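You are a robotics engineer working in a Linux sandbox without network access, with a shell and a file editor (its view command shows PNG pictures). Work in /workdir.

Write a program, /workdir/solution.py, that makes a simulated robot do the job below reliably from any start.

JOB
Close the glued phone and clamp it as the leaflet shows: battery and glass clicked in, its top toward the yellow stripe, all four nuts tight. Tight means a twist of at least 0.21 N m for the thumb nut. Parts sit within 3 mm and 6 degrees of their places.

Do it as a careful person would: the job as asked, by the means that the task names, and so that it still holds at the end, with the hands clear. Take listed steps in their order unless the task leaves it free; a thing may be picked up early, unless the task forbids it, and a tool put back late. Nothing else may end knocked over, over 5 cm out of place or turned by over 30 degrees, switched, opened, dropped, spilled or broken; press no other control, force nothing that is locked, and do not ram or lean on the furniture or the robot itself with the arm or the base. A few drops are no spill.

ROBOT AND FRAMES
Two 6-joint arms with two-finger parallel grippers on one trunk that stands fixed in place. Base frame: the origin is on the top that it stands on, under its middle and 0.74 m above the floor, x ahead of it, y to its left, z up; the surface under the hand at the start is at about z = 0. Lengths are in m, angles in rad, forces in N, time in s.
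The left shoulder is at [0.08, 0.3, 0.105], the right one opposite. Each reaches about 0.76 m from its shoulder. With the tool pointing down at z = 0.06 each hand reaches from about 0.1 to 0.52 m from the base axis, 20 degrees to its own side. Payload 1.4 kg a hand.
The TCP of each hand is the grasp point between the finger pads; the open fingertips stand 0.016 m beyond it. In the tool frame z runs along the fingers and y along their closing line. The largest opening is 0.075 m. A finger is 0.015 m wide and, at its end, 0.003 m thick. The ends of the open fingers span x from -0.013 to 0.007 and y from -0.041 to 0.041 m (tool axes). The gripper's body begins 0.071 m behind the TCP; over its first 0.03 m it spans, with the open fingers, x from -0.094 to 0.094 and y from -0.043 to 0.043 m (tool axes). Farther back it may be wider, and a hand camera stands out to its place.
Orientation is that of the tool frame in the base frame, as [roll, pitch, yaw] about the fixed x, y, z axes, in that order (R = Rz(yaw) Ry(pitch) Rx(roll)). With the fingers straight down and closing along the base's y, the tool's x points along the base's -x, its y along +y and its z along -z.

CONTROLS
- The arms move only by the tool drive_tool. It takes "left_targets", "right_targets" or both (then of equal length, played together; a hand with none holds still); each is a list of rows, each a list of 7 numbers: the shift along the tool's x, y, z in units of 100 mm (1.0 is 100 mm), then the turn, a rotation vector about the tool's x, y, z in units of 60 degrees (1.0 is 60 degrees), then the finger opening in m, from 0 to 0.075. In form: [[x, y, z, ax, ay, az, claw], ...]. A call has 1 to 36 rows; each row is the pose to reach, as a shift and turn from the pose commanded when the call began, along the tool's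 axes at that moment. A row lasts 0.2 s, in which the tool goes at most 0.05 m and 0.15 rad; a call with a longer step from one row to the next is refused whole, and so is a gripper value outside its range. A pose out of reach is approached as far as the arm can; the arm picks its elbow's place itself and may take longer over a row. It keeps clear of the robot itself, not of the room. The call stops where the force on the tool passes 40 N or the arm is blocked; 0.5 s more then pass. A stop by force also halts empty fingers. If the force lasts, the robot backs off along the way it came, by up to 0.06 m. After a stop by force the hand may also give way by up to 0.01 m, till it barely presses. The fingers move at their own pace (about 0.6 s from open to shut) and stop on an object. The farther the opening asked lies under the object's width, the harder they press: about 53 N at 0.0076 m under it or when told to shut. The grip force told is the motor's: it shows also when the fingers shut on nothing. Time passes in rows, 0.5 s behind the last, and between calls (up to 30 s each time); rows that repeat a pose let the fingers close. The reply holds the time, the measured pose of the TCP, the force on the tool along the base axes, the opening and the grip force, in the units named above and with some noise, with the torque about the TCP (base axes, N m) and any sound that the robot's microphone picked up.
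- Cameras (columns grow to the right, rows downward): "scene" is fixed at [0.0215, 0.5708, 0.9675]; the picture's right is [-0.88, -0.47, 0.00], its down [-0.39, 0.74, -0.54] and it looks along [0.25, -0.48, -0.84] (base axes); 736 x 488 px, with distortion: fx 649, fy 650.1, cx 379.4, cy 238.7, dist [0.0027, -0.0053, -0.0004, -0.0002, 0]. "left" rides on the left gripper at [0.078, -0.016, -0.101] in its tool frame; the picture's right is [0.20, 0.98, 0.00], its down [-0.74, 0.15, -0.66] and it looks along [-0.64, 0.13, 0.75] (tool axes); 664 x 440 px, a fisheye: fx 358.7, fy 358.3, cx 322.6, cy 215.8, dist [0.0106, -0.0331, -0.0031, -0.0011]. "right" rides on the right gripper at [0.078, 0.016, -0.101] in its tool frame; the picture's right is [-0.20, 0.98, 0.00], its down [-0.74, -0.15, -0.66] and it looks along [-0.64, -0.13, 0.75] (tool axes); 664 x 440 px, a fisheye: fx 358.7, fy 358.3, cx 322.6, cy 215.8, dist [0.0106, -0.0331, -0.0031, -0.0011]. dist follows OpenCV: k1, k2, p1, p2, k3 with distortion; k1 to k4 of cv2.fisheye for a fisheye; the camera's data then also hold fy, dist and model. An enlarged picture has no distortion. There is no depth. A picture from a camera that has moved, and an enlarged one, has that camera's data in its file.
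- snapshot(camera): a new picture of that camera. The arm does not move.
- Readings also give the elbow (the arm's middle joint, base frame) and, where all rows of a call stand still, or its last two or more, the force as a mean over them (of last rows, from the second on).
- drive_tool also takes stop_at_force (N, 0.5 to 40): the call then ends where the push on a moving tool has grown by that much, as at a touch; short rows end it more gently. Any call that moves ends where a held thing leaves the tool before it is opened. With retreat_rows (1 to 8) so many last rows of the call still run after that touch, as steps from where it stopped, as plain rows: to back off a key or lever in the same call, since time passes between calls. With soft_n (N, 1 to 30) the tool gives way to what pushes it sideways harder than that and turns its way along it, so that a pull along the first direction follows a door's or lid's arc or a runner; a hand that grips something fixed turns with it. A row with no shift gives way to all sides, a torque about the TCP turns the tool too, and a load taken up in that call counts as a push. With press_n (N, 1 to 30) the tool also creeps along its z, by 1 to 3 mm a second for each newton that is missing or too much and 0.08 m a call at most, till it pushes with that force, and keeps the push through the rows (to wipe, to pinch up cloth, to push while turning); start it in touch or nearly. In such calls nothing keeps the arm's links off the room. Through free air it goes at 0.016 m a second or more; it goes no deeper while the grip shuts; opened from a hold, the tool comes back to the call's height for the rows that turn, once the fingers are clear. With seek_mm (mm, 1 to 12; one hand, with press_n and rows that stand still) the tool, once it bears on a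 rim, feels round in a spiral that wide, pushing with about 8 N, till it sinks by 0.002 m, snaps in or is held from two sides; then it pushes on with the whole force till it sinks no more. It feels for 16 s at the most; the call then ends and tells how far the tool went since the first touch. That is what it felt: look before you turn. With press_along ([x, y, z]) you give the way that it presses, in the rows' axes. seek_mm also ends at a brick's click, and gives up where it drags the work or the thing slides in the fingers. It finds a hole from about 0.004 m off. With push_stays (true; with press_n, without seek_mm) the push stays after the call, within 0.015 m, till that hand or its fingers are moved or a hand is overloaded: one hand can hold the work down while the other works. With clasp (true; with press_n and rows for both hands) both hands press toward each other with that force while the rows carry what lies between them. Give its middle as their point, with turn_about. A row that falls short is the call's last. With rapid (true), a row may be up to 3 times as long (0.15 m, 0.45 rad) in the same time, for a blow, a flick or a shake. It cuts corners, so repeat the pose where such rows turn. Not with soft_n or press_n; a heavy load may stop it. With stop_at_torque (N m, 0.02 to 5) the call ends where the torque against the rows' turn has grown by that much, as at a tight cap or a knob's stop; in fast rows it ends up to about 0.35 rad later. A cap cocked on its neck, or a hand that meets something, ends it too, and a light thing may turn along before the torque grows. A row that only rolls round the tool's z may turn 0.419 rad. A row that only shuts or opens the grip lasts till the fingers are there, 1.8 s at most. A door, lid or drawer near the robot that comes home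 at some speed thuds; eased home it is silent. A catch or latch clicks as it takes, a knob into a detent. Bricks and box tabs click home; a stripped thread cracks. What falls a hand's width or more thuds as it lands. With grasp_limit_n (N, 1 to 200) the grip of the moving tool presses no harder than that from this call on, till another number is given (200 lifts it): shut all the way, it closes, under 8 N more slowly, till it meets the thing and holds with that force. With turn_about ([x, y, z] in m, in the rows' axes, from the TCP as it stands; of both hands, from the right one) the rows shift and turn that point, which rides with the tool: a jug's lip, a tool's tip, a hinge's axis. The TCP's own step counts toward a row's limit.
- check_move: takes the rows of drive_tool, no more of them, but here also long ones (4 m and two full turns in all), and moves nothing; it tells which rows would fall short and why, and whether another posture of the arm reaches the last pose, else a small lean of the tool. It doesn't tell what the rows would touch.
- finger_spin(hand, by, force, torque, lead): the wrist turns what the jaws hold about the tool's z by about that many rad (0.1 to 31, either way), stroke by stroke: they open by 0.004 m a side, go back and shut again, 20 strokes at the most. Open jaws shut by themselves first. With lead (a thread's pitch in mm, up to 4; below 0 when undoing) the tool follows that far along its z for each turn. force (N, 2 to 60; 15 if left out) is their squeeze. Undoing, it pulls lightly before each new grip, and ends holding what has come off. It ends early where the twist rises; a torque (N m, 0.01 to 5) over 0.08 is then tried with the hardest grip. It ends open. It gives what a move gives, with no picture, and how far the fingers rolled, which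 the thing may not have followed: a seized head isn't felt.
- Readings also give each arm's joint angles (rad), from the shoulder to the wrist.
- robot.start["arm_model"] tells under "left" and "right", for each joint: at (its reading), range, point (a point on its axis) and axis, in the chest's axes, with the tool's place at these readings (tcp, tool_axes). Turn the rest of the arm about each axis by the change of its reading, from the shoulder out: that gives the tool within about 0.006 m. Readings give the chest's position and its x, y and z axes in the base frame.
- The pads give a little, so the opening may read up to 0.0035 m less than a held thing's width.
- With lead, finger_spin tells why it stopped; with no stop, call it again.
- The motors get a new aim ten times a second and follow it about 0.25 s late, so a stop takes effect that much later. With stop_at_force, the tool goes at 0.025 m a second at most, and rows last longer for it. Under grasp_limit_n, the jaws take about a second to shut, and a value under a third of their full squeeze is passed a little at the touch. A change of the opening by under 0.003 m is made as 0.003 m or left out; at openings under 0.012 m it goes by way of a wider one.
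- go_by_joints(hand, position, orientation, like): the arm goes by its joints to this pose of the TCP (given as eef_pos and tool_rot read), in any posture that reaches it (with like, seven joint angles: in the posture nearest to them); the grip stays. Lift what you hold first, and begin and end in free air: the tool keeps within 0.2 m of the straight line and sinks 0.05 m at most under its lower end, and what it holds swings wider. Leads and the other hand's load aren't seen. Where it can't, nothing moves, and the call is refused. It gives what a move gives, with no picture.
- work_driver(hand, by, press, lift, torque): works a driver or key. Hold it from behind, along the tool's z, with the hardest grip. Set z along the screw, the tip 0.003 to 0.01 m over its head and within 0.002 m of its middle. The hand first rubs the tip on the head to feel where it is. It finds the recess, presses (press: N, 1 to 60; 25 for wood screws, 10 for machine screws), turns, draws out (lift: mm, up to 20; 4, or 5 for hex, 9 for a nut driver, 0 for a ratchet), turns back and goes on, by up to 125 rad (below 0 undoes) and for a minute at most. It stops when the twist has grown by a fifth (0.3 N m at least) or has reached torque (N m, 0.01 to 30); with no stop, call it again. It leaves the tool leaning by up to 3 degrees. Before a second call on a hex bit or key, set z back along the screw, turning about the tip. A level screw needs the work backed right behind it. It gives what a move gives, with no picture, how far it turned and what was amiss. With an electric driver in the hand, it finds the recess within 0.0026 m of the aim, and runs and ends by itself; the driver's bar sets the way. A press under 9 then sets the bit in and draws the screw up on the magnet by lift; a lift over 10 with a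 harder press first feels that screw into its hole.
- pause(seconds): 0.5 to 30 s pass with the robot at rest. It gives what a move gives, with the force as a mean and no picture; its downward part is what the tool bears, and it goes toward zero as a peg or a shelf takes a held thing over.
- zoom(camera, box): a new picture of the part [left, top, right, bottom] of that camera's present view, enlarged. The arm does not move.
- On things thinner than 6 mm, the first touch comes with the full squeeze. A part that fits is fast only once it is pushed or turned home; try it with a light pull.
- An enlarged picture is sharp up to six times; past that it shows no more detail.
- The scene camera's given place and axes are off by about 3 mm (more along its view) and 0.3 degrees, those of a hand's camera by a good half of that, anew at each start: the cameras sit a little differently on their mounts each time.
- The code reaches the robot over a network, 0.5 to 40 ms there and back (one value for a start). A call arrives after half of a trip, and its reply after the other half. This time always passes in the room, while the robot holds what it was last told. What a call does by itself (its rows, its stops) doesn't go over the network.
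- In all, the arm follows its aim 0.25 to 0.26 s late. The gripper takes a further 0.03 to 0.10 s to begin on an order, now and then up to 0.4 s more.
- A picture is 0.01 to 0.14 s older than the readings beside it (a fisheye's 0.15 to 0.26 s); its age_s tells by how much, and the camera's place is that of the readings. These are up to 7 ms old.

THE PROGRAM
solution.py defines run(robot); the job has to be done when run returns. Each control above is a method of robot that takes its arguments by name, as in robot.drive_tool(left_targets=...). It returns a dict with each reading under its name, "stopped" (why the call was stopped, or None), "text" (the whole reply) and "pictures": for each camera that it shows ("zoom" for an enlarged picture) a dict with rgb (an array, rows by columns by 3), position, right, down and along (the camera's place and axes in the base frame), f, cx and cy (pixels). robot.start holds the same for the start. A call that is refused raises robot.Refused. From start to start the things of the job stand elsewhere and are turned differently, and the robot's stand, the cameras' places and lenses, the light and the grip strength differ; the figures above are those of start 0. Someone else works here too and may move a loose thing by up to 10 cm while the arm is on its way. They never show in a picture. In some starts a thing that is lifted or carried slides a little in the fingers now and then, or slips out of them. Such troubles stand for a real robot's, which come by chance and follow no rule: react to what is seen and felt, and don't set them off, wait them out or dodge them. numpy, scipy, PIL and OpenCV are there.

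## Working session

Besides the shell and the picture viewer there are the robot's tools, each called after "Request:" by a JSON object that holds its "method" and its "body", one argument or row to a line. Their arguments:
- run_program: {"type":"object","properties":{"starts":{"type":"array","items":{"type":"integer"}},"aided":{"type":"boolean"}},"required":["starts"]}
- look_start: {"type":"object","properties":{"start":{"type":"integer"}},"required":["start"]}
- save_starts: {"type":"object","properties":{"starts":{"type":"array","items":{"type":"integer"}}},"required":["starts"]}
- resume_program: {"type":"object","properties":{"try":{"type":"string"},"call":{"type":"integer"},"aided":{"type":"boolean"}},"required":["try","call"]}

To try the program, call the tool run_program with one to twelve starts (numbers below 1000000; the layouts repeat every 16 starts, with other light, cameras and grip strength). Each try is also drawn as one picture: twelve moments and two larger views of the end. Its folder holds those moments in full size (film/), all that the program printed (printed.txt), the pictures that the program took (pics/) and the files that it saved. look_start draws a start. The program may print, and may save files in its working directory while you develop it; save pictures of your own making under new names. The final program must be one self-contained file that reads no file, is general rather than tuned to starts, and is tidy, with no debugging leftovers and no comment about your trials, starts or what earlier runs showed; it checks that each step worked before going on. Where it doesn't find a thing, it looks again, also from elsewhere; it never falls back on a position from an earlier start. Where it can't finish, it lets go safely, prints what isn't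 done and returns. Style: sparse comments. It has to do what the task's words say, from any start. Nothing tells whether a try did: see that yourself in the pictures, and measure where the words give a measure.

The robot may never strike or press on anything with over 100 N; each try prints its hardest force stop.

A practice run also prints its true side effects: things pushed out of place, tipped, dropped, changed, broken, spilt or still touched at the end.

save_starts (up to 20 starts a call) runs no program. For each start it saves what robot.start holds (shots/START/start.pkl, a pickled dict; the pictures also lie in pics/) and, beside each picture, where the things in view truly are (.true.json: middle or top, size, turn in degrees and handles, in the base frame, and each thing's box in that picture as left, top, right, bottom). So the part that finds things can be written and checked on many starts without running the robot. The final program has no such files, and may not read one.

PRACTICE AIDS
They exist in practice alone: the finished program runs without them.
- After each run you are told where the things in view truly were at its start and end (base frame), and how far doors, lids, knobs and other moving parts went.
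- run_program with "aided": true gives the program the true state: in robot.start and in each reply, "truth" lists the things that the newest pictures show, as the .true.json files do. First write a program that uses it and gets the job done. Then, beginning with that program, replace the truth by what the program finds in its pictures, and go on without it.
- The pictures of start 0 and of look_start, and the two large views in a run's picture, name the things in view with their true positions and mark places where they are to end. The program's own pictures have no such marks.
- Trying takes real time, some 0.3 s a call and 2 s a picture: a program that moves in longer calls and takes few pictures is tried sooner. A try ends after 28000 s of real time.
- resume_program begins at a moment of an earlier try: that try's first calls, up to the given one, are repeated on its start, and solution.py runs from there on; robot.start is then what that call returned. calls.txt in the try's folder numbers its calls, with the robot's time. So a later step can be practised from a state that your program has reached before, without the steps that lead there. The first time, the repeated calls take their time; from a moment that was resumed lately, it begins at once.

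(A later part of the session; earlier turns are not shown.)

```bash
cd /workdir; cat src/a_geom.py src/d_arm.py
```

```text
from collections import Counter, namedtuple
from functools import lru_cache

import cv2
import numpy as np
from scipy.spatial import ConvexHull
from scipy.spatial.transform import Rotation

MM = 0.001
DEG = np.pi / 180
UP = np.array([0.0, 0.0, 1.0])
UNITS = np.array([MM] * 3 + [DEG] * 3)


# ---------------------------------------------------------------- geometry

def pose(R=None, p=None):
    T = np.eye(4)
    if R is not None:
        T[:3, :3] = R
    if p is not None:
        T[:3, 3] = p
    return T


def shift(x, y, z):
    return pose(p=(x, y, z))


def turn(axis, a):
    i, j = ((1, 2), (2, 0), (0, 1))["xyz".index(axis)]
    T = np.zeros(np.shape(a) + (4, 4)) + np.eye(4)
    T[..., i, i] = T[..., j, j] = np.cos(a)
    T[..., j, i] = np.sin(a)
    T[..., i, j] = -T[..., j, i]
    return T


def flat(x, y, z, yaw):
    return shift(x, y, z) @ turn("z", yaw)


def inv(T):
    return pose(T[:3, :3].T, -T[:3, :3].T @ T[:3, 3])


def apply(T, pts):
    return np.asarray(pts, float) @ T[:3, :3].T + T[:3, 3]


def rotmat(v):
    return cv2.Rodrigues(np.array(v, float))[0]


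def rotvec(R):
    return Rotation.from_matrix(R[:3, :3]).as_rotvec()


def step(v):
    return pose(rotmat(v[3:]), v[:3])


def unstep(T):
    return np.r_[T[:3, 3], rotvec(T)]


def wrap(a, period=2 * np.pi):
    return (a + period / 2) % period - period / 2


def unit(v):
    return v / (np.linalg.norm(v, axis=-1, keepdims=True) + 1e-12)


def norm(v):
    return float(np.linalg.norm(v))


def yaw_of(T):
    return float(np.arctan2(T[1, 0] - T[0, 1], T[0, 0] + T[1, 1]))


def tilt_of(T):
    return float(np.arccos(np.clip(T[2, 2], -1, 1)))


def raised(T, dz):
    return shift(0, 0, dz) @ T


def easing(rows):
    """Shares of a way that takes so many rows at full speed, with a gentle start and end."""
    n = int(rows) + 3
    speed = np.minimum(np.minimum(np.arange(1, n + 1), np.arange(n, 0, -1)) / 3, 1)
    return np.cumsum(speed) / speed.sum()


def blend(A, B, s):
    return pose(A[:3, :3] @ rotmat(s * rotvec(inv(A) @ B)), (1 - s) * A[:3, 3] + s * B[:3, 3])


# ---------------------------------------------------------------- arm kinematics

ROOT = {"left": np.array([0.06, 0.3, 0.1051]), "right": np.array([0.06, -0.3, 0.1051])}
SHOULDER, UPPER, FORE, FORE_BEND, WRIST = 0.02, 0.264, 0.2522, 0.2402, 0.0741
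TOOL = shift(0.044, 0, 0.1662)
Q_LOW = np.array([-2.5, -1.53, 0.56, -1.535, -1.53, -2.059])
Q_HIGH = np.array([2.5, 2.05, 3.05, 1.535, 1.53, 2.059])


def links(side, q):
    """Frames at the six joints, then the tool, for one or many postures."""
    q = np.transpose(q)
    a = shift(*ROOT[side]) @ turn("z", q[0])
    b = a @ shift(SHOULDER, 0, 0) @ turn("y", q[1])
    c = b @ shift(0, 0, UPPER) @ turn("y", q[2] - FORE_BEND)
    d = c @ shift(0, 0, FORE) @ turn("y", q[3] + FORE_BEND)
    e = d @ shift(0, 0, WRIST) @ turn("x", q[4])
    f = e @ turn("z", q[5])
    return a, b, c, d, e, f, f @ TOOL


def forward(side, q):
    return links(side, q)[-1]


def inverse(side, T):
    """Joint angles of the elbow-up posture for one or many poses; NaN beyond the arm's length."""
    W = T @ inv(TOOL)
    x, y, z = np.moveaxis(W[..., :3, 3] - ROOT[side], -1, 0)
    az = np.arctan2(y, x)
    cos, sin = np.cos(az)[..., None], np.sin(az)[..., None]
    out, across = cos * W[..., 0, :3] + sin * W[..., 1, :3], cos * W[..., 1, :3] - sin * W[..., 0, :3]
    pitch = np.arctan2(out[..., 2], W[..., 2, 2]) % (2 * np.pi)
    side_lean = -np.arcsin(np.clip(across[..., 2], -1, 1))
    roll = np.arctan2(across[..., 0], across[..., 1])
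    r = np.hypot(x, y) - SHOULDER - WRIST * np.sin(pitch)
    h = z - WRIST * np.cos(pitch)
    c = (r * r + h * h - UPPER ** 2 - FORE ** 2) / (2 * UPPER * FORE)
    bend = np.arccos(np.where(np.abs(c) < 0.995, c, np.nan))
    lift = np.arctan2(r, h) - np.arctan2(FORE * np.sin(bend), UPPER + FORE * c)
    elbow = bend + FORE_BEND
    return np.stack([az, lift, elbow, pitch - lift - elbow, side_lean, roll], -1)


def leeway(q):
    """Smallest distance of a joint from its limits, in rad."""
    return np.nan_to_num(np.minimum(q - Q_LOW, Q_HIGH - q).min(-1), nan=-1.0)


def jacobian(side, q, point):
    """Motion (shift, turn; base axes) per joint motion of a point given in the tool's frame."""
    frames = links(side, q)
    tip = apply(frames[-1], point)
    axes = np.array([F[:3, k] for F, k in zip(frames, (2, 1, 1, 1, 0, 2))])
    arms = tip - np.array([F[:3, 3] for F in frames[:6]])
    return np.vstack([np.cross(axes, arms).T, axes.T])


def tool_down(p, yaw, tilt=0.0):
    """Tool pose at p: the camera looks toward yaw, the fingers lean that way by tilt."""
    return flat(*p, yaw) @ turn("y", np.pi - tilt)


# ---------------------------------------------------------------- what is believed about cameras, arms and parts

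class Trouble(Exception):
    """A step went wrong and may be tried again."""


class Stuck(Trouble):
    """Trying again won't help."""


class Belief:
    """Joint covariance of the errors of all arms, cameras and parts (an error-state Kalman filter)."""

    def __init__(self):
        self.P = np.zeros((0, 0))

    def add(self, sigma):
        self.P = np.pad(self.P, (0, len(sigma)))
        index = np.arange(len(self.P) - len(sigma), len(self.P))
        self.loosen(index, sigma)
        return index

    def loosen(self, index, sigma, keep=1.0):
        self.P[index] *= np.reshape(keep, (-1, 1))
        self.P[:, index] *= keep
        self.P[index, index] += np.square(sigma)

    def sight_line(self, eye, part):
        """The part's pose in the camera, and how that depends on all errors."""
        def seen_with(dx):
            return inv(eye.camera(eye.x + dx)) @ part.pose

        T, eps = seen_with(0), 1e-5
        H = np.zeros((6, len(self.P)))
        H[:, eye.index] = np.transpose([unstep(inv(T) @ seen_with(eps * e)) for e in np.eye(len(eye.x))]) / eps
        H[:, part.index] = np.eye(6)
        return T, H

    def expect(self, eye, part):
        """The part's pose in the camera, how far it may be off, and what an offset tells about all errors."""
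        T, H = self.sight_line(eye, part)
        spread = np.linalg.cholesky(H @ self.P @ H.T + np.diag((UNITS * eye.noise) ** 2))
        return T, spread, np.linalg.solve(spread, H @ self.P).T

    def pin(self, eye, part, yaw):
        """Takes it as known in which direction the camera has the part and, within yaw, how it is turned."""
        T, H = self.sight_line(eye, part)
        ray = np.r_[unit(inv(T)[:3, 3]), 0, 0, 0]
        doubt = np.diag((UNITS * [3, 3, 3, 100, 100, yaw]) ** 2) + np.outer(ray, ray)
        self.P -= self.P @ H.T @ np.linalg.solve(H @ self.P @ H.T + doubt, H @ self.P)


class SceneCamera:
    name, held = "scene", None
    noise = np.array([0.4, 0.4, 0.4, 0.1, 0.1, 0.1])

    def __init__(self, belief, picture):
        self.mount = picture.pose
        self.x = np.zeros(6)
        self.index = belief.add(UNITS * [3, 3, 5, 0.3, 0.3, 0.3])

    def camera(self, x=None):
        return self.mount @ step(self.x if x is None else x)

    def absorb(self, dx):
        self.x = self.x + dx


class Part:
    def __init__(self, belief, kind, T, sigma):
        self.belief, self.kind, self.pose = belief, kind, T
        self.index = belief.add(UNITS * sigma)
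        self.slot, self.moves = None, 0

    def put(self, T, sigma):
        self.pose = T
        self.belief.loosen(self.index, UNITS * sigma, keep=0.0)

    def absorb(self, dx):
        self.pose = self.pose @ step(dx)

    @property
    def resting(self):
        """Its pose, lifted where that would reach into the table."""
        return raised(self.pose, max(-apply(self.pose, self.kind.shape.points)[:, 2].min(), 0))


# ---------------------------------------------------------------- an arm

PLAY = DEG * np.array([0.2, 0.1, 0.1, 0.15, 0.17, 0.12])
LAG = DEG * np.array([0.2, 0.4, 0.42, 0.35, 0.35, 0.3])
JITTER = DEG * np.array([0.09, 0.15, 0.17, 0.14, 0.12, 0.14])
WANDER = 0.15 * DEG
STIFFNESS = np.array([80, 80, 80, 10, 10, 10])
Q_MID = np.array([0.0, 0.5, 1.5, 1.2, 0.0, 0.0])
JOINT_SETS = [np.flatnonzero([k >> j & 1 for j in range(6)]) for k in range(1, 64)]
WIDE_OPEN = 0.075


class Wire:
    """The line to the robot; keeps its newest readings."""

    def __init__(self, robot):
        self.robot, self.readings, self.sounds = robot, robot.start, ""

    def call(self, control, **args):
        try:
            reply = getattr(self.robot, control)(**args)
        except self.robot.Refused as refusal:
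            raise Trouble(f"{control} refused: {refusal}")
        if "t" in reply:
            self.readings = reply
            self.sounds += str(reply.get("heard") or "")
        return reply

    def pause(self):
        self.call("pause", seconds=0.5)

    def picture(self, camera, box=None):
        if box is None:
            return Picture(self.call("snapshot", camera=camera)["pictures"][camera])
        return Picture(self.call("zoom", camera=camera, box=[int(round(v)) for v in box])["pictures"]["zoom"])


class Arm:
    """Moves in true poses. Its errors x are: stand, joint offsets, joint gains, passing joint errors, tool."""
    noise = np.array([0.12, 0.12, 0.12, 0.06, 0.06, 0.06])

    def __init__(self, wire, belief, name, picture):
        self.wire, self.belief, self.name = wire, belief, name
        self.command = self.reading
        self.link = inverse(name, self.reading)
        self.mount = inv(self.reading) @ picture.pose
        self.jaws = self.opening
        self.x = np.zeros(30)
        self.index = belief.add(np.r_[UNITS * [1.5, 1.5, 1.5, 0.15, 0.15, 0.15], DEG * np.array([1.5, 2, 2, 2.5, 1.5, 3]),
                                      DEG * np.array([0.3, 0.8, 0.8, 0.8, 0.3, 0.3]), [WANDER] * 6,
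                                      UNITS * [1, 1, 1, 0.2, 0.2, 0.2]])
        self.held = self.grip = None
        self.busy, self.stowed, self.barred = True, False, np.zeros((0, 6))

    @property
    def reading(self):
        r = self.wire.readings
        return pose(Rotation.from_euler("xyz", r[self.name + "_tool_rot"]).as_matrix(), r[self.name + "_eef_pos"])

    @property
    def opening(self):
        return self.wire.readings[self.name + "_opening"]

    @property
    def force(self):
        r = self.wire.readings
        return np.array(r.get(self.name + "_mean force", r[self.name + "_wrist_force"]))

    @property
    def torque(self):
        return np.array(self.wire.readings[self.name + "_wrist_torque"])

    @property
    def pose(self):
        return self.model(self.link, self.x)

    @staticmethod
    def true(q, x):
        return q + x[6:12] + x[12:18] * (q - Q_MID) + x[18:24]

    def model(self, q, x):
        return step(x[:6]) @ forward(self.name, self.true(q, x)) @ step(x[24:])

    def joints(self, T):
        x = self.x
        q = inverse(self.name, inv(step(x[:6])) @ T @ inv(step(x[24:])))
        return (q - x[6:12] - x[18:24] + x[12:18] * Q_MID) / (1 + x[12:18])

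    def camera(self, x=None):
        return self.model(self.link, self.x if x is None else x) @ self.mount

    def absorb(self, dx):
        self.x = self.x + dx

    def hand(self, seen=False, spread=None):
        """Palm and fingers as bodies before the hand's camera."""
        palm = Body(PALM, inv(self.mount), spread=spread, seen=False, margin=1.2 * MM)
        return [palm] + [Body(FINGERS[g], shift(0, g * self.opening / 2, 0), palm, seen=seen, margin=1.2 * MM)
                         for g in (1, -1)]

    def note(self, way):
        """Takes up the gear play along the way gone and ages the passing errors."""
        before, q = self.link, inverse(self.name, self.reading)
        for aim in way:
            self.link = np.clip(self.link, aim - PLAY - LAG, aim + PLAY + LAG)
        self.link = np.clip(self.link, q - PLAY, q + PLAY)
        moved = np.abs(np.diff([before, *way, self.link], axis=0)).sum(0) if len(way) > 4 else np.abs(self.link - before)
        keep = np.exp(-moved / (12 * DEG)) * (1 - 0.1 * np.minimum(moved / (0.3 * DEG), 1))
        self.x[18:24] *= keep
        self.belief.loosen(self.index[18:24], WANDER * np.sqrt(1 - keep ** 2), keep)

    def bar(self, q):
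        self.barred = np.vstack([self.barred, q])

    def setbacks(self, q):
        """How often the arm has failed to get to about these postures."""
        return (np.abs(q[..., None, :] - self.barred).max(-1) < 9 * DEG).sum(-1)

    def order(self, control, rows, **options):
        targets = [[*map(float, unstep(inv(self.command) @ forward(self.name, q)) / (UNITS * ([100] * 3 + [60] * 3))),
                    float(np.clip(width, 0, WIDE_OPEN))] for q, width in rows]
        return self.wire.call(control, **{self.name + "_targets": targets}, **options)

    def allows(self, way, jaws):
        some = np.linspace(0, len(way) - 1, min(len(way), 36)).round().astype(int)
        return "fall short" not in self.order("check_move", [(way[k], jaws) for k in some])["text"]

    def stay(self):
        """After a row has fallen short the commanded pose isn't known; this makes it the measured one."""
        r = self.wire.readings
        self.bar(self.link)
        self.wire.call("go_by_joints", hand=self.name, position=r[self.name + "_eef_pos"],
                       orientation=r[self.name + "_tool_rot"], like=r[self.name + "_joint angles"])

    def send(self, aims, jaws=None, **options):
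        """Plays joint aims as rows; returns why the robot stopped, if it did."""
        jaws = np.broadcast_to(self.jaws if jaws is None else jaws, len(aims))
        rows, last, q = [], self.command, inverse(self.name, self.command)
        for aim, width in zip(aims, jaws):
            d = unstep(inv(last) @ forward(self.name, aim))
            n = int(max(norm(d[:3]) / 0.045, norm(d[3:]) / 0.146) / (3 if options.get("rapid") else 1)) + 1
            rows += [(q + (aim - q) * k / n, width) for k in range(1, n + 1)]
            last, q = forward(self.name, aim), aim
        while rows:
            count = len(rows) if len(rows) <= 36 else min(36, len(rows) - 4)
            batch, rows = rows[:count], rows[count:]
            reply = self.order("drive_tool", batch, **options)
            short = "out of reach" in reply["text"]
            stopped = reply["stopped"] or short and "out of reach"
            self.jaws = batch[-1][1]
            self.command = self.reading if stopped else forward(self.name, batch[-1][0])
            self.note([] if stopped else [q for q, _ in batch])
            if short:
                self.stay()
            if stopped:
                return stopped
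        return None

    def aims(self, way):
        """Joint aims that run ahead of a way by the friction's lag; idle joints keep their aim."""
        lead = np.clip((inverse(self.name, self.command) - self.link) / (PLAY + LAG), -1, 1)
        aims = []
        for a, b in zip([self.link, *way], way):
            lead = np.clip(lead + (b - a) / (0.08 * DEG), -1, 1)
            aims.append(np.clip(b + lead * (PLAY + LAG), Q_LOW, Q_HIGH))
        return aims

    def attempt(self, way, jaws=None, rest=2, **options):
        if np.isnan(way).any():
            raise Trouble("out of reach")
        aims = self.aims(way)
        return self.send(aims + aims[-1:] * rest, jaws, **options)

    def follow(self, way, jaws=None, rest=2):
        stopped = self.attempt(way, jaws, rest)
        if stopped:
            raise Trouble(stopped)

    def reach(self, T):
        """Joint angles for this pose, leaning the tool about its tip as little as the joints demand."""
        tip = apply(T, [0, 0, TIP])
        axis = unit(np.cross(tip - ROOT[self.name], UP))
        leans = DEG * np.r_[np.arange(0, 10, 0.25), np.arange(10, 60), -np.arange(0.25, 10, 0.25), -np.arange(10, 40)]
        poses = np.tile(shift(*tip), (len(leans), 1, 1))
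        poses[:, :3, :3] = Rotation.from_rotvec(np.outer(leans, axis)).as_matrix() @ T[:3, :3]
        q = self.joints(poses @ shift(0, 0, -TIP))
        return q[np.argmax(np.minimum(leeway(q), 1.2 * DEG) - 0.001 * np.abs(leans))]

    def line(self, goal, pace=10 * MM):
        start = self.pose
        d = unstep(inv(start) @ goal)
        n = int(max(norm(d[:3]) / pace, norm(d[3:]) / 0.12)) + 1
        return [self.reach(blend(start, goal, k / n)) for k in range(1, n + 1)]

    def loaded(self, q, force):
        """The joint aim that makes the fingertips push with this force when they are held at q."""
        return q + jacobian(self.name, q, (0, 0, TIP))[:3].T @ force / STIFFNESS

    def glide(self, goal, pace=10 * MM, jaws=None, rest=2):
        self.follow(self.line(goal, pace), jaws, rest)

    def set_jaws(self, width, rest=2):
        stopped = self.send([inverse(self.name, self.command)] * (1 + rest), width)
        if stopped:
            raise Trouble(stopped)

    def miss(self, goal, point):
        now = self.pose
        return np.r_[apply(goal, point) - apply(now, point), rotvec(goal @ inv(now))]

    def settle(self, goal, tolerance, point=(0, 0, TIP), tries=8):
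        """Nudges as few joints as will do till a point of the tool is within tolerance (mm, degrees; base axes)."""
        tolerance, boost = UNITS * tolerance, np.zeros(6)
        leaning = self.model(self.reach(goal), self.x)
        goal = shift(*(apply(goal, point) - apply(leaning, point))) @ leaning
        for done in range(tries):
            miss = self.miss(goal, point) / tolerance
            if np.abs(miss).max() < 1:
                return done
            J = jacobian(self.name, self.link, point) / tolerance[:, None]
            best = (np.inf, None, None)
            for joints in JOINT_SETS:
                dq = np.linalg.lstsq(J[:, joints], miss, rcond=None)[0]
                cost = norm(miss - J[:, joints] @ dq) ** 2 + norm(J[:, joints] * JITTER[joints]) ** 2
                best = min(best, (cost, joints, dq), key=lambda b: b[0])
            _, joints, dq = best
            aim, before = inverse(self.name, self.command), self.link
            aim[joints] = before[joints] + dq + np.sign(dq) * (PLAY + LAG + boost)[joints]
            stopped = self.send([np.clip(aim, Q_LOW, Q_HIGH)] * 3)
            if stopped:
                raise Trouble(stopped)
            stuck = (self.link - before)[joints] / dq < 0.35
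            boost[joints] = np.where(stuck, boost[joints] + 0.1 * DEG, 0)
        return tries
```

```bash
cd /workdir; cat src/e_plan.py src/g_bench.py
```

```text
# ---------------------------------------------------------------- room for the hand

def hand_points():
    """Points under one finger (y from its pad) and under the rest of the hand, in the tool's frame."""
    finger = []
    for z in np.r_[np.arange(16, -4, -2.5), np.arange(-4, -60, -5)]:
        back = np.interp(-z, [-16, 19, 46, 60], [-5.5, -35, -64, -94])
        thick = np.interp(-z, [-16, 19, 46, 60], [3, 9.5, 22, 24])
        n = int((7 - back) / 7) + 2
        finger += [(x, y, z) for x in np.linspace(back, 7, n) for y in (0, thick)]
        finger += [(x, y, z) for x in (back, 7) for y in np.arange(6, thick, 6)]
    body = [(x, y, -58) for x in np.linspace(-96, 16, 15) for y in np.linspace(-50, 50, 13)]
    body += [(x, y, -78) for x in np.linspace(20, 100, 9) for y in np.linspace(-40, 40, 9)]
    body += [(x, y, z) for x, y in ring(-44, 0, 45, 12) for z in (-130, -190, -250)]
    body += [(100, y, -125) for y in (-40, 0, 40)]
    return np.array(finger) * MM, np.array(body) * MM


FINGER_POINTS, BODY_POINTS = hand_points()


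# The robot keeps these balls on its hand (x, y, z, radius) out of these boxes (x, y, half sizes) and off its upper arm.
GUARD_BALLS = MM * np.array([(7, 10, 4, 30), (7, -10, 4, 30), (-44, 11, -64, 82), (-44, -11, -64, 82),
                             (-3, 49, -55, 45), (-3, -49, -55, 45), (83, -19, -134, 48)])
GUARD_BOXES = MM * np.array([(60, 300, 12, 82, 52), (60, -300, 12, 82, 52), (0, 0, 14, 14, 400), (0, 0, 30, 30, 40)])


def guard_room(side, q, opening):
    """How far the hand is from where the robot would stop it for its own sake."""
    _, shoulder, *_, tool = links(side, q)
    balls = GUARD_BALLS[:, :3] * [1, np.sign(ROOT[side][1]), 1]
    balls[:2, 1] += np.sign(balls[:2, 1]) * opening / 2
    balls = balls @ np.swapaxes(tool[:, :3, :3], 1, 2) + tool[:, None, :3, 3]
    local = (balls - shoulder[:, None, :3, 3]) @ shoulder[:, :3, :3]
    local[..., 2] -= np.clip(local[..., 2], -5 * MM, UPPER)
    gaps = [np.linalg.norm(local, axis=-1) - 19 * MM]
    for x, y, *size in GUARD_BOXES:
        gaps.append(np.linalg.norm(np.maximum(np.abs(balls - [x, y, 0]) - size, 0), axis=-1))
    return (np.min(gaps, 0) - GUARD_BALLS[:, 3]).min(-1)


def body_room(arm, q, opening):
    """The guard goes by the readings, a touch by the true angles."""
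    return np.minimum(guard_room(arm.name, q, opening), guard_room(arm.name, arm.true(q, arm.x), opening) + 5 * MM)


def hand_cloud(opening):
    finger = FINGER_POINTS + [0, opening / 2, 0]
    return np.vstack([finger, finger * [1, -1, 1], BODY_POINTS])


class Terrain:
    """Heights of everything on the table, one cell per mm."""
    corner, cells = np.array([-0.2, -1.0]), (1100, 1900)

    def __init__(self, solids):
        self.height = np.zeros(self.cells, np.uint8)
        for points in sorted(solids, key=lambda p: p[:, 2].max()):
            outline = cv2.convexHull(np.round((points[:, :2] - self.corner)[:, ::-1] / MM).astype(np.int32))
            cv2.fillConvexPoly(self.height, outline, int(np.clip(np.ceil(points[:, 2].max() / MM - 0.3), 0, 255)))
        self.grown = {}

    def under(self, points, margin):
        if margin not in self.grown:
            self.grown[margin] = cv2.dilate(self.height, cv2.getStructuringElement(
                cv2.MORPH_ELLIPSE if margin < 5 else cv2.MORPH_RECT, (2 * margin + 1,) * 2))
        cell = np.clip(np.round((points[..., :2] - self.corner) / MM), 0, np.array(self.cells) - 1).astype(int)
        return self.grown[margin][cell[..., 0], cell[..., 1]] * MM

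    def clearance(self, poses, cloud, margin, floor=0.0):
        """Height of each pose's lowest point over whatever stands within margin (mm) of it."""
        points = cloud @ np.swapaxes(poses[..., :3, :3], -1, -2) + poses[..., None, :3, 3]
        under = self.under(points, margin)
        return (np.minimum(points[..., 2], 0.254) - np.where(under > 0, np.maximum(under, floor), floor)).min(-1)

    def elbow_room(self, arm, q):
        out = SHOULDER + UPPER * np.sin(q[:, 1:2])
        return self.under(ROOT[arm.name][:2] + out * np.c_[np.cos(q[:, 0]), np.sin(q[:, 0])], 65) < 0.25


# ---------------------------------------------------------------- choosing grips and ways

TILTS = DEG * np.array([0, 5, 10, 15, 20, 25, 30, 35, -5, -10, -15, -20, -25, -30, -35, -40])
DETOUR = 3.0


class Grip:
    """The tool's pose in the part's frame, leaning about the line on which the fingers close."""

    def __init__(self, grip, tilt):
        x, y, z, yaw, width, cost = grip
        self.width, self.tilt = width * MM, tilt
        self.cost = cost + (tilt / (18 * DEG)) ** 2 * (1 if tilt > 0 else 1.5)
        self.pose = tool_down(MM * np.array([x, y, z + 5.5 * abs(np.sin(tilt))]), yaw * DEG, tilt) @ shift(0, 0, -TIP)


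@lru_cache
def kind_grips(kind):
    itself, grips = Terrain(kind.shape.hulls), [Grip(grip, tilt) for grip in kind.grips for tilt in TILTS]
    return [grip for grip in grips if itself.clearance(grip.pose, hand_cloud(grip.width + 5 * MM), 1, floor=-1.0) > 0]


def penalty(room, least, enough, scale):
    return np.where(room > least, (np.maximum(enough - room, 0) / scale) ** 2, np.inf)


def strain(arm, poses, lift, opening, terrain):
    """What it costs to stand at each pose and to rise from it by lift; infinite where that can't be done."""
    q, risen, opening = arm.joints(poses), arm.joints(raised(poses, lift)), min(opening, WIDE_OPEN)
    room, elbow = np.minimum(leeway(q), leeway(risen)), np.minimum(q[:, 2], risen[:, 2])
    cost = penalty(room, 3 * DEG, 12 * DEG, 7 * DEG) + penalty(elbow, 41 * DEG, 55 * DEG, 9 * DEG)
    cost += np.take([0, DETOUR, np.inf], arm.setbacks(q), mode="clip")
    able = np.flatnonzero(np.isfinite(cost))
    cost[able] += penalty(body_room(arm, q[able], opening), 0, 24 * MM, 8 * MM)
    able, cloud = np.flatnonzero(np.isfinite(cost)) if terrain else [], hand_cloud(opening)
    for some in (able[k:k + 100] for k in range(0, len(able), 100)):
        tight = terrain.clearance(poses[some], cloud, 2, floor=0.5 * MM)
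        roomy = terrain.clearance(poses[some], cloud[cloud[:, 2] < 5 * MM], 7)
        clear = (tight > -0.01 * MM) & (terrain.clearance(poses[some], BODY_POINTS, 12) > -35 * MM)
        clear &= terrain.elbow_room(arm, q[some])
        cost[some] += np.where(clear, np.clip((6 * MM - roomy) / (8 * MM), 0, 2), np.inf)
    return cost


def eased(arm, corners, pace):
    """Rows along a polyline of joint angles that start and end gently."""
    corners = np.array(corners)
    poses = [forward(arm.name, q) for q in corners]
    need = [max(norm(d[:3]) / pace, norm(d[3:]) / 0.135, np.abs(b - a).max() / 0.16, 1e-6)
            for a, b, d in zip(corners, corners[1:], (unstep(inv(A) @ B) for A, B in zip(poses, poses[1:])))]
    along = np.r_[0, np.cumsum(need)]
    at = easing(along[-1]) * along[-1]
    return list(np.stack([np.interp(at, along, corners[:, j]) for j in range(6)], 1))


def routes(arm, goal, terrain, cloud):
    """Ways up, across and down to the goal: the low ones that are clear first, then those that are nearly so."""
    start, tight = arm.pose, []

    def column(T, z):
        n = int(max(z - T[2, 3], 0) / 0.02) + 1
        return [arm.reach(raised(T, max(z - T[2, 3], 0) * k / n)) for k in range(1, n + 1)]

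    def drawn_in(T, z, radius):
        out = (T[:3, 3] - ROOT[arm.name]) * [1, 1, 0]
        return arm.reach(shift(*(out * (np.clip(norm(out), 0.22, radius) / norm(out) - 1))) @ raised(T, max(z - T[2, 3], 0)))

    for z, radius in [(z, None) for z in (0.07, 0.09, 0.11, 0.13)] + [(z, r) for r in (0.36, 0.26, 0.22) for z in (0.12, 0.16)]:
        up, down = column(start, z), column(goal, z)[::-1]
        via = [up[-1]] + ([drawn_in(T, z, radius) for T in (start, goal)] if radius else []) + [down[0]]
        if leeway(np.array(via)).min() < -1 * DEG:
            continue
        across = np.array([a + (b - a) * s for a, b in zip(via, via[1:])
                           for s in np.linspace(0, 1, int(np.abs(b - a).max() / 0.06) + 2)])
        clear = terrain.clearance(arm.model(across, arm.x), cloud, 12, floor=28 * MM) - ~terrain.elbow_room(arm, across)
        room = min(clear.min(), 2 * body_room(arm, across, WIDE_OPEN).min() - 8 * MM)
        way = [arm.link, *up, *across, *down, arm.reach(goal)]
        if room > 12 * MM:
            yield way
        elif room > -20 * MM:
            tight.append((room, way))
    yield from (way for _, way in sorted(tight, key=lambda t: -t[0]))


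# ---------------------------------------------------------------- the bench: seeing and moving

ON_TABLE = np.array([6, 6, 0.6, 0.3, 0.3, 6])
ANYHOW = np.array([6, 6, 4, 6, 6, 6])
AS_SEEN = np.array([0.3, 0.3, 0.2, 0.2, 0.2, 0.3])
SEATED = np.array([1.0, 1.0, 0.3, 0.2, 0.2, 1.0])
ASKEW = np.array([3, 3, 3, 4, 4, 4])
IN_GRIP = np.array([1, 0.3, 1, 0.8, 1.5, 0.8])
STOWED = DEG * np.array([-30, 75, 60, 0, 0])
OWN_BODY = [(ring(0, 0, 55), 50), (rect(-38, 38, -38, 38), 100), (ring(-10, 0, 32), 300)]
OWN_BODY += [solid for y in (-300, 300) for solid in [(ring(60, y, 36), 130), (rect(24, 96, y - 100, y + 100), 20)]]


class Slot:
    """A place in the clamp, the heights at which its part engages and is let go, and the aim's tolerance (mm)."""

    def __init__(self, kind, x, y, z, yaw, entry, release, tolerance):
        self.kind, self.pose = kind, flat(x * MM, y * MM, z * MM, yaw * DEG)
        self.entry, self.drop, self.tolerance = (entry - z) * MM, (release - z) * MM, tolerance
        self.part = self.seat = None
        self.done, self.tries = False, 0


class Bench:
    def __init__(self, robot):
        self.wire, self.belief = Wire(robot), Belief()
        self.first = {name: Picture(data) for name, data in robot.start["pictures"].items()}
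        self.scene = SceneCamera(self.belief, self.first["scene"])
        self.arms = [Arm(self.wire, self.belief, name, self.first[name]) for name in ("left", "right")]
        self.parts, self.fixtures, self.slots, self.base, self.lost = [], [], [], None, {}

    def forget(self, part):
        self.parts = [p for p in self.parts if p is not part]
        self.lost[part.kind] = part.pose[:3, 3]

    def lying(self):
        return [p for p in self.parts if p.slot is None and all(arm.held is not p for arm in self.arms)]

    def terrain(self, without=(), mover=None, mats=()):
        placed = [(p.kind, p.pose) for p in self.lying() if p not in without]
        placed += [(s.kind, self.base.pose @ s.seat) for s in self.slots if s.part and s.part not in without]
        solids = [apply(T, hull) for kind, T in placed for hull in kind.shape.hulls]
        solids += [MM * np.c_[outline, np.full(len(outline), z)] for outline, z in OWN_BODY]
        solids += [apply(arm.pose, hand_cloud(arm.opening)) + 0.2 * UP
                   for arm in self.arms if mover not in (None, arm) and not arm.stowed]
        return Terrain(solids + self.fixtures + list(mats))

    # ------------------------------------------------------------ seeing

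    def staged(self, eye, part, T, spread, slip, extra):
        """The bodies that a picture of this part shows or is hidden by."""
        main = Body(part.kind.shape, T, spread=spread)
        bodies = {part: main}
        if part.kind is BASE:
            for slot in self.slots:
                if slot.part:
                    bodies[slot.part] = Body(slot.kind.shape, slot.seat, main, loose(*extra.get(slot.part, AS_SEEN)))
        for other in self.lying():
            if other is not part and norm((other.pose - part.pose)[:2, 3]) < other.kind.radius + part.kind.radius + 0.03:
                bodies[other] = Body(other.kind.shape, T @ inv(part.pose) @ other.pose, seen=False, margin=2 * MM)
        if eye is not self.scene:
            bodies["palm"], bodies["finger"], bodies["thumb"] = eye.hand()
            if eye.held:
                bodies["grip"] = Body(None, shift(0, 0, TIP), bodies["palm"], loose(*(slip * IN_GRIP)))
                bodies[eye.held] = Body(eye.held.kind.shape, shift(0, 0, -TIP) @ eye.grip, bodies["grip"], margin=0.8 * MM)
        return bodies

    def match(self, eye, pictures, part, slip=1.0, extra=None, tries=4):
        """Fits a part, what is in the hand and the extra seated parts, from several first guesses."""
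        extra = extra or {}
        T, spread, gain = self.belief.expect(eye, part)
        sizes = np.linalg.norm(spread, axis=1)
        off = max((sizes[:3].max() + sizes[3:].max() * part.kind.radius) / MM, slip if eye.held else 0,
                  *(sigma[0] for sigma in extra.values()))
        reach = [r for r in (16, 8, 4) if r < 4 * off] + [2, 1.2]
        rng, best = np.random.default_rng(0), (-np.inf, None)
        for attempt in range(tries):
            bodies = self.staged(eye, part, T, spread, slip, extra)
            free = [bodies[key] for key in (part, "grip", *extra) if key in bodies]
            for body in free if attempt else ():
                body.z = rng.normal(size=len(body.z)) * 0.8
            fit(pictures, list(bodies.values()), reach)
            wanted = [bodies[key].support for key in (part, eye.held, *extra) if key]
            best = max(best, (sum(wanted) - 0.003 * sum(norm(b.z) ** 2 for b in free), bodies), key=lambda b: b[0])
            if min(wanted) > 0.9:
                break
        return best[1], gain

    def trust(self, eye, part, bodies, gain):
        """Updates all beliefs from a fit; the second round takes up what the linear step has left."""
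        main = bodies[part]
        z, noise = main.z, (UNITS * eye.noise) ** 2 * np.linalg.solve(main.spread.T, main.z)
        for _ in range(2):
            dx = gain @ z
            for thing in [self.scene, *self.arms, *self.parts]:
                thing.absorb(dx[thing.index])
            z = np.linalg.solve(main.spread, unstep(inv(part.pose) @ eye.camera() @ main.pose) - noise)
        self.belief.P -= gain @ (np.eye(6) - main.cov) @ gain.T
        if eye.held and bodies[eye.held].support > 0.5:
            eye.grip = eye.mount @ bodies[eye.held].pose

    def zoom(self, eye, points, margin=20):
        """A picture of just the part of the view that holds these points."""
        frame = self.first[eye.name]
        uv = frame.project(apply(inv(eye.camera()), points))
        low, high = np.maximum(uv.min(0) - margin, 0), np.minimum(uv.max(0) + margin, frame.size)
        shape = frame.size / frame.size[1] if eye is self.scene else np.ones(2)
        size = max(((high - low) / shape).max(), 82 if eye is self.scene else 130) * shape
        if size[1] > 400:
            return self.wire.picture(eye.name)
        corner = np.clip((low + high - size) / 2, 0, frame.size - size)
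        return self.wire.picture(eye.name, np.r_[corner, corner + size])

    def look(self, eye, part, focus=None, **options):
        """Sees a part about where it is expected and updates all beliefs. Returns the fitted bodies or None."""
        self.belief.loosen(part.index, UNITS * ([0.1, 0.1, 0, 0, 0, 0.04] if part is self.base else [0.3, 0.3, 0, 0, 0, 0.3]))
        for again in (False, True):
            if part is self.base and eye is not self.scene:
                pictures = [self.wire.picture(eye.name)] + ([] if focus is None else [self.zoom(eye, focus)])
            else:
                pictures = [self.zoom(eye, apply(part.pose, part.kind.shape.points), 50 if again else 30)]
            bodies, gain = self.match(eye, pictures, part, **options)
            main = bodies[part]
            whole = [body for body in bodies.values() if main in body.chain]
            support = max(main.support, sum(b.matched for b in whole) / max(sum(b.count for b in whole), 1))
            if support > part.kind.proof and main.matched > 14 and (again or norm(main.z) < 4.5):
                self.trust(eye, part, bodies, gain)
                return bodies
            if not again:
                self.wire.pause()
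                self.belief.loosen(part.index, UNITS * [3, 3, 1, 0.5, 0.5, 2])
                options["tries"] = 12
        return None

    def find_fingers(self, arm, pictures):
        """Corrects the camera's place on the hand from pictures of the open fingers."""
        mount = Body(None, np.eye(4), spread=loose(1.5, 1.5, 2.2, 0.12, 0.12, 0.12))
        palm, *fingers = arm.hand(seen=True)
        palm.parent, palm.shape = mount, None
        fit(pictures, [mount, palm, *fingers], (6, 3, 1.5, 1))
        arm.mount = inv(palm.pose)
        return min(f.support for f in fingers)

    # ------------------------------------------------------------ moving

    def travel(self, arm, goal, jaws=None, then=None):
        """Clears the other arm away and goes to the goal, provided that the robot would go on to then."""
        other = self.arms[arm is self.arms[0]]
        if other.busy:
            self.park(other)
        if not other.stowed and norm((goal - other.pose)[:2, 3]) < 0.33:
            other.follow(eased(other, [other.link, np.r_[other.link[0], STOWED]], 0.042), rest=1)
            other.stowed = True
        self.carry(arm, goal, jaws, then)
        self.wire.pause()

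    def carry(self, arm, goal, jaws=None, then=None):
        opening = max(arm.opening, jaws or 0)
        cloud, onward = hand_cloud(opening), [] if then is None else [arm.reach(then)]
        if arm.held:
            cloud = np.vstack([cloud, apply(arm.grip, arm.held.kind.shape.edges[::2, 0])])
        for corners in routes(arm, goal, self.terrain(mover=arm), cloud):
            way = eased(arm, corners, 0.028 if arm.held else 0.042)
            if arm.allows(way + onward, arm.opening if jaws is None else jaws):
                widths = None if jaws is None else [arm.jaws if k < len(way) // 2 else jaws for k in range(len(way) + 1)]
                arm.busy, arm.stowed = True, False
                return arm.follow(way, widths, rest=1)
        arm.bar(arm.reach(goal if then is None else then))
        raise Trouble("no clear way")

    def park(self, arm):
        az = 0.0 if arm.name == "left" else -35 * DEG
        self.carry(arm, tool_down(ROOT[arm.name] * [1, 1, 0] + [0.18 * np.cos(az), 0.18 * np.sin(az), 0.15], az))
        arm.busy = False

    def park_both(self):
        for arm in sorted(self.arms, key=lambda arm: not arm.busy):
            if arm.busy or arm.stowed:
                self.park(arm)
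```

```bash
cd /workdir; cat src/h_job.py
```

```text
# ---------------------------------------------------------------- choosing what to move, and how

LOOSE_ROOM = 5 * MM

# A part is taken as turned by way_in; it goes to a slot as turned by way_out or, with no slot, to that pose on the table.
Move = namedtuple("Move", "cost part arm grip way_in slot way_out")


def cheapest(moves):
    return min(filter(None, moves), key=lambda move: move.cost, default=None)


class Planner(Survey):
    def __init__(self, robot):
        super().__init__(robot)
        self.slots = [Slot(CRADLE, -50.7, 0, 15.4, 180, 22.5, 15, 0.7), Slot(CRADLE, 50.7, 0, 15.4, 0, 22.5, 15, 0.7),
                      Slot(PHONE, 0, 0, 23, 0, 38, 23, 0.9), Slot(BATTERY, 2, 0, 26.3, 0, 26.3, 27.2, 0.55),
                      Slot(GLASS, 0, 0, 30, 0, 36.5, 31, 0.7), Slot(PAD, 0, 0, 32.6, 0, 38, 32.6, 0.8)]
        self.slots += [Slot(SLEEVE, x, y, 15.4, 0, STUD_TOP, 21, 0.6) for x, y in STUDS]
        self.slots += [Slot(BAR, x, 0, 43.5, 0, STUD_TOP, 44.5, 0.6) for x in (-42, 42)]
        self.slots += [Slot(NUT, x, y, 53.6, 0, STUD_TOP, 58, 0.45) for x, y in STUDS]
        self.phone, self.failed = self.slots[2], Counter()

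    def above(self, slot, lift):
        """The pose of a part lifted from its place; battery and glass go by the phone."""
        T = slot.pose
        if slot.kind in (BATTERY, GLASS):
            T = flat(*self.phone.seat[:2, 3], 0, yaw_of(self.phone.seat)) @ T
        return self.base.pose @ raised(T, lift)

    def options(self, target, T, lift, room, terrain, onward=0):
        """For each arm and grip: the lowest strain at a part or slot over its like turns, and that turn.

        The hand must be able to go on clockwise by onward such turns, and had better manage one more."""
        kind, found = target.kind, {}
        for arm in self.arms:
            for grip in kind_grips(kind) if norm((T[:3, 3] - ROOT[arm.name])[:2]) < 0.7 else ():
                cost = strain(arm, T @ kind.alike @ grip.pose, lift, grip.width + room, terrain)
                if onward:
                    cost = np.max([np.roll(cost, k) for k in range(onward + 1)], 0) + np.isinf(np.roll(cost, onward + 1))
                if np.isfinite(cost.min()):
                    extra = grip.cost / 2 + DETOUR * self.failed[target, arm, grip]
                    found[arm, grip] = (cost.min() + extra, kind.alike[cost.argmin()])
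        return found

    def takes(self, part, terrain):
        return self.options(part, part.resting, 20 * MM, part.kind.room, terrain)

    def gives(self, slot, terrain):
        lift = slot.entry + 6 * MM - slot.drop
        return self.options(slot, self.above(slot, slot.drop), lift, LOOSE_ROOM, terrain, 2 * (slot.kind is NUT))

    def put_down(self, part, takes, gives=None, avoid=None):
        """The easiest move to a free pose on the table from which one of the grips in gives can take the part on."""
        def costs(options, room, terrain):
            keys = [k for arm in self.arms for k in sorted((k for k in options if k[0] is arm), key=lambda k: options[k][0])[:6]]
            return keys, np.array([options[arm, grip][0] + strain(arm, poses @ grip.pose, 20 * MM, grip.width + room, terrain)
                                   for arm, grip in keys])

        if not takes or gives == {}:
            return None
        terrain, size = self.terrain(without=[part], mats=self.mats), part.kind.size
        outline = np.array([(x, y, 0) for x in np.linspace(-size[0], size[0], int(size[0] / 0.009) + 2)
                            for y in np.linspace(-size[1], size[1], int(size[1] / 0.009) + 2)])
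        spots = self.spots[self.on_table(self.spots, part.kind.radius + 0.03)]
        if avoid is not None:
            spots = spots[np.linalg.norm(spots - avoid.pose[:3, 3], axis=1) > avoid.kind.radius + part.kind.radius + 0.07]
        poses = (np.array([shift(*p) for p in spots])[:, None] @ NUT.alike).reshape(-1, 4, 4)
        poses = np.concatenate([some[terrain.clearance(some, outline, 12) > -MM] for some in np.array_split(poses, 20)])
        if not len(poses):
            return None
        extra = np.linalg.norm(poses[:, :3, 3] - part.pose[:3, 3], axis=1) * 2
        extra += np.concatenate([terrain.clearance(some, outline, 28) < -MM for some in np.array_split(poses, 20)])
        for ground in (None, terrain):
            keys, there = costs(takes, LOOSE_ROOM, ground)
            total = extra + there.min(0) + costs(gives or takes, part.kind.room, ground)[1].min(0)
            order = np.argsort(total)[:300]
            poses, extra, best = poses[order], extra[order], keys[there[:, order[0]].argmin()]
        return Move(total.min() + DETOUR, part, *best, takes[best][1], None, poses[0]) if np.isfinite(total.min()) else None

    def plan(self, parts, slots, without=()):
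        """The easiest move toward one of the slots: straight there, or first to a handier pose on the table."""
        terrain = self.terrain(without=[*without, *(p for p in parts if p.pose[2, 3] > STAND + 2 * MM)])
        gives = {slot: self.gives(slot, terrain) for slot in slots}
        takes = {part: self.takes(part, self.terrain(without=[part, *without])) for part in parts}
        best = cheapest(Move(takes[part][key][0] + cost, part, *key, takes[part][key][1], slot, way)
                        for part in parts for slot in slots for key, (cost, way) in gives[slot].items() if key in takes[part])
        if best and (best.cost < DETOUR or best.part.moves):
            return best
        anywhere = dict(sorted((item for slot in slots for item in gives[slot].items()), key=lambda item: -item[1][0]))
        return cheapest([best] + [self.put_down(part, takes[part], anywhere) for part in parts if part.moves < 3])

    def choose(self, kind):
        """The next move for this kind, if need be that of another part out of the way."""
        slots = [s for s in self.slots if s.kind is kind and not s.part]
        parts = [p for p in self.lying() if p.kind is kind]
        move = self.plan(parts, slots)
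        pairs = [(part, other) for part in parts for other in self.lying() if other not in (part, self.base)]
        for part, other in sorted(pairs, key=lambda p: norm((p[0].pose - p[1].pose)[:2, 3]) - p[1].kind.radius)[:5]:
            if not move and other.moves < 3 and self.plan([part], slots, [other]):
                move = self.put_down(other, self.takes(other, self.terrain(without=[other])), avoid=part)
        return move


# ---------------------------------------------------------------- taking and placing

class Handling(Planner):
    def take(self, move):
        part, arm, grip = move.part, move.arm, move.grip

        def goal(lift=0.0):
            return raised(part.pose @ move.way_in @ grip.pose, lift)

        def sight(**options):
            if part not in self.parts or not self.look(arm, part, **options):
                self.forget(part)
                raise Trouble(f"the {part.kind.name} isn't where it was")

        above = part.kind.height - apply(grip.pose, [0, 0, TIP])[2] + 8 * MM
        self.travel(arm, goal(above + 14 * MM), WIDE_OPEN, goal())
        known = set(self.parts)
        self.spot(arm, [k for k in KINDS if any(s.kind is k and not s.part for s in self.slots)])
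        sight(tries=10)
        if set(self.parts) - known:
            raise Trouble("there is a new part nearby")
        arm.glide(goal(above), jaws=min(grip.width + part.kind.room, WIDE_OPEN))
        sight()
        arm.settle(goal(above), [1.5, 1.5, 3, 1.5, 1.5, 1.5])
        arm.glide(goal(1.5 * MM), 6 * MM)
        sight()
        arm.settle(goal(), [1.2, 1.2, part.kind.give, 0.9, 0.9, 1.2])
        held = inv(arm.pose) @ part.pose @ move.way_in
        if norm(arm.miss(goal(), (0, 0, TIP))[:3]) < 4 * MM:
            arm.set_jaws(0.0, rest=3)
        if abs(arm.opening - grip.width + 1.5 * MM) > 3.5 * MM:
            self.failed[part, arm, grip] += 1
            raise Trouble("missed the grip")
        arm.held, arm.grip = part, shift(0, -apply(held @ grip.pose, [0, 0, TIP])[1], 0) @ held
        arm.glide(raised(arm.pose, 18 * MM), 5 * MM)

    def let_go(self, arm):
        arm.held = None
        arm.set_jaws(min(arm.opening + 1.5 * MM + LOOSE_ROOM, WIDE_OPEN))
        self.withdraw(arm)

    def withdraw(self, arm):
        arm.glide(raised(arm.pose, 16 * MM), 4 * MM, rest=0)
        arm.glide(raised(arm.pose, 20 * MM), 8 * MM, WIDE_OPEN)

    def set_down(self, arm, T):
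        """Lowers the held part till the table stops it."""
        part = arm.held
        self.travel(arm, raised(T, 30 * MM) @ inv(arm.grip), then=raised(T, -8 * MM) @ inv(arm.grip))
        self.review(arm, self.wire.picture(arm.name))
        for lift in (8, 2, -1, -4, -7, -10, -14):
            goal = raised(T, lift * MM) @ inv(arm.grip)
            arm.glide(goal, 4 * MM)
            if lift < 0 and arm.miss(goal, arm.grip[:3, 3])[2] < -3 * MM:
                break
        here = arm.pose @ arm.grip
        part.put(flat(*here[:2, 3], 0, yaw_of(here)), ON_TABLE)
        part.moves += 1
        self.let_go(arm)
        if not self.look(arm, part, tries=10):
            self.forget(part)

    def see_base(self, arm, focus=None, **options):
        seen = self.look(arm, self.base, focus, **options)
        if not seen:
            self.forget(self.base)
            raise Trouble("the base isn't where it was")
        return seen

    def sight_load(self, arm, slot, slip):
        """Sees the held part and the clamp in one view."""
        extra = {self.phone.part: 2 * AS_SEEN} if slot.kind is BATTERY else {}
        for slip, tries in ((slip, 8 if slip > 1 else 3), (5, 24)):
            here = arm.pose @ arm.grip
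            focus = np.vstack([apply(raised(here, z), slot.kind.shape.points) for z in (0, -12 * MM)])
            seen = self.see_base(arm, focus, slip=slip, extra=extra, tries=tries)
            if seen[arm.held].support > 0.5:
                for part in extra:
                    part.slot.seat = seen[part].local
                return
        raise Trouble("can't see the part in the hand")

    def offset(self, arm, slot, way):
        """How the held part lies to its place, in mm and degrees."""
        return unstep(inv(self.above(slot, 0) @ way) @ arm.pose @ arm.grip) / UNITS

    def line_up(self, arm, slot, way, lift, height=1.5):
        yaw = 30 if slot.kind in (SLEEVE, NUT) else slot.tolerance / slot.kind.radius * MM / DEG
        for attempt in range(5):
            self.sight_load(arm, slot, 0.7)
            tolerance = np.array([slot.tolerance, slot.tolerance, height, 1.2, 1.2, yaw]) * (1 + 0.1 * attempt)
            if arm.settle(self.above(slot, lift) @ way @ inv(arm.grip), tolerance, arm.grip[:3, 3], tries=5) == 0:
                break

    def insert(self, arm, slot, way):
        def go(lift, pace):
            goal = self.above(slot, lift) @ way @ inv(arm.grip)
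            arm.glide(goal, pace)
            return -arm.miss(goal, arm.grip[:3, 3])[2]

        clear = max(slot.entry + 14 * MM, STUD_TOP * MM + 6 * MM - slot.pose[2, 3])
        self.travel(arm, self.above(slot, clear) @ way @ inv(arm.grip))
        self.sight_load(arm, slot, 2.0)
        for _ in range(5):
            go(slot.entry + 3 * MM, 6 * MM)
            self.line_up(arm, slot, way, slot.entry + 3 * MM)
            if slot.entry - slot.drop < 10 * MM or go(slot.entry - 6 * MM, 3 * MM) < 3.5 * MM:
                go(slot.drop, 4 * MM)
                if slot.kind is BATTERY:
                    self.line_up(arm, slot, way, slot.drop + 0.3 * MM, 0.8)
                self.sight_load(arm, slot, 1.0)
                off = self.offset(arm, slot, way)
                if off[2] < slot.drop / MM + 2.5 and norm(off[:2]) < 2.5:
                    return
        raise Trouble("the part won't go in")

    def assign(self, part, slot, way, lift=0.0):
        slot.part, part.slot, slot.seat = part, slot, inv(self.base.pose) @ self.above(slot, lift) @ way
        slot.tries = 0

    def overlook(self, slot, fresh):
        """An arm whose camera has the slot in view: the one that is there, or the easiest to bring."""
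        T = self.base.pose @ slot.seat
        for arm in self.arms:
            if arm.busy and not fresh and norm((arm.pose - T)[:2, 3]) < 0.04:
                return arm
        terrain, choices = self.terrain(), []
        for arm in self.arms:
            for tilt in TILTS:
                poses = np.array([tool_down([*T[:2, 3], 0.1], a, tilt) for a in np.arange(0, 360, 30) * DEG])
                costs = strain(arm, poses, 0, WIDE_OPEN, terrain) + (tilt / (18 * DEG)) ** 2
                costs += 3 * np.array([norm(rotvec(inv(arm.pose) @ P)) < 0.7 for P in poses]) * arm.busy
                choices.append((costs.min(), arm, poses[costs.argmin()]))
        _, arm, goal = min(choices, key=lambda c: c[0])
        self.travel(arm, goal, WIDE_OPEN)
        return arm

    def see_seat(self, arm, slot, spread, tries=8):
        """How the slot's part lies to its place (mm, degrees), or None if it isn't seen."""
        focus = apply(self.base.pose @ slot.seat, slot.kind.shape.points)
        seen = self.see_base(arm, focus, extra={slot.part: spread}, tries=tries)
        if seen[slot.part].support < 0.6:
            return None
        slot.seat = seen[slot.part].local
        offs = [unstep(inv(self.above(slot, 0) @ way) @ self.base.pose @ slot.seat) / UNITS for way in slot.kind.alike]
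        return min(offs, key=lambda off: abs(off[5]))

    def inspect(self, slot):
        """Makes sure that a part sits in its place and returns how; otherwise the part counts as loose again."""
        highest = {BATTERY: 2.0, PAD: 2.5, BAR: 2.5, NUT: 7.0}.get(slot.kind, 1.3)
        for fresh in (False, True):
            arm = self.overlook(slot, fresh)
            for spread, tries in ((SEATED, 8), (ASKEW, 24)):
                off = self.see_seat(arm, slot, spread, tries)
                if off is not None and norm(off[:2]) < 2.2 and off[2] < highest and norm(off[3:5]) < 3:
                    if abs(off[5]) < 4 or slot.kind.turns > 2:
                        return off
        part = self.vacate(slot)
        if off is None:
            self.forget(part)
        raise Trouble(f"the {slot.kind.name} doesn't sit right")

    def vacate(self, slot):
        part = slot.part
        part.put(self.base.pose @ slot.seat, SEATED * 2)
        slot.part = part.slot = None
        return part
```

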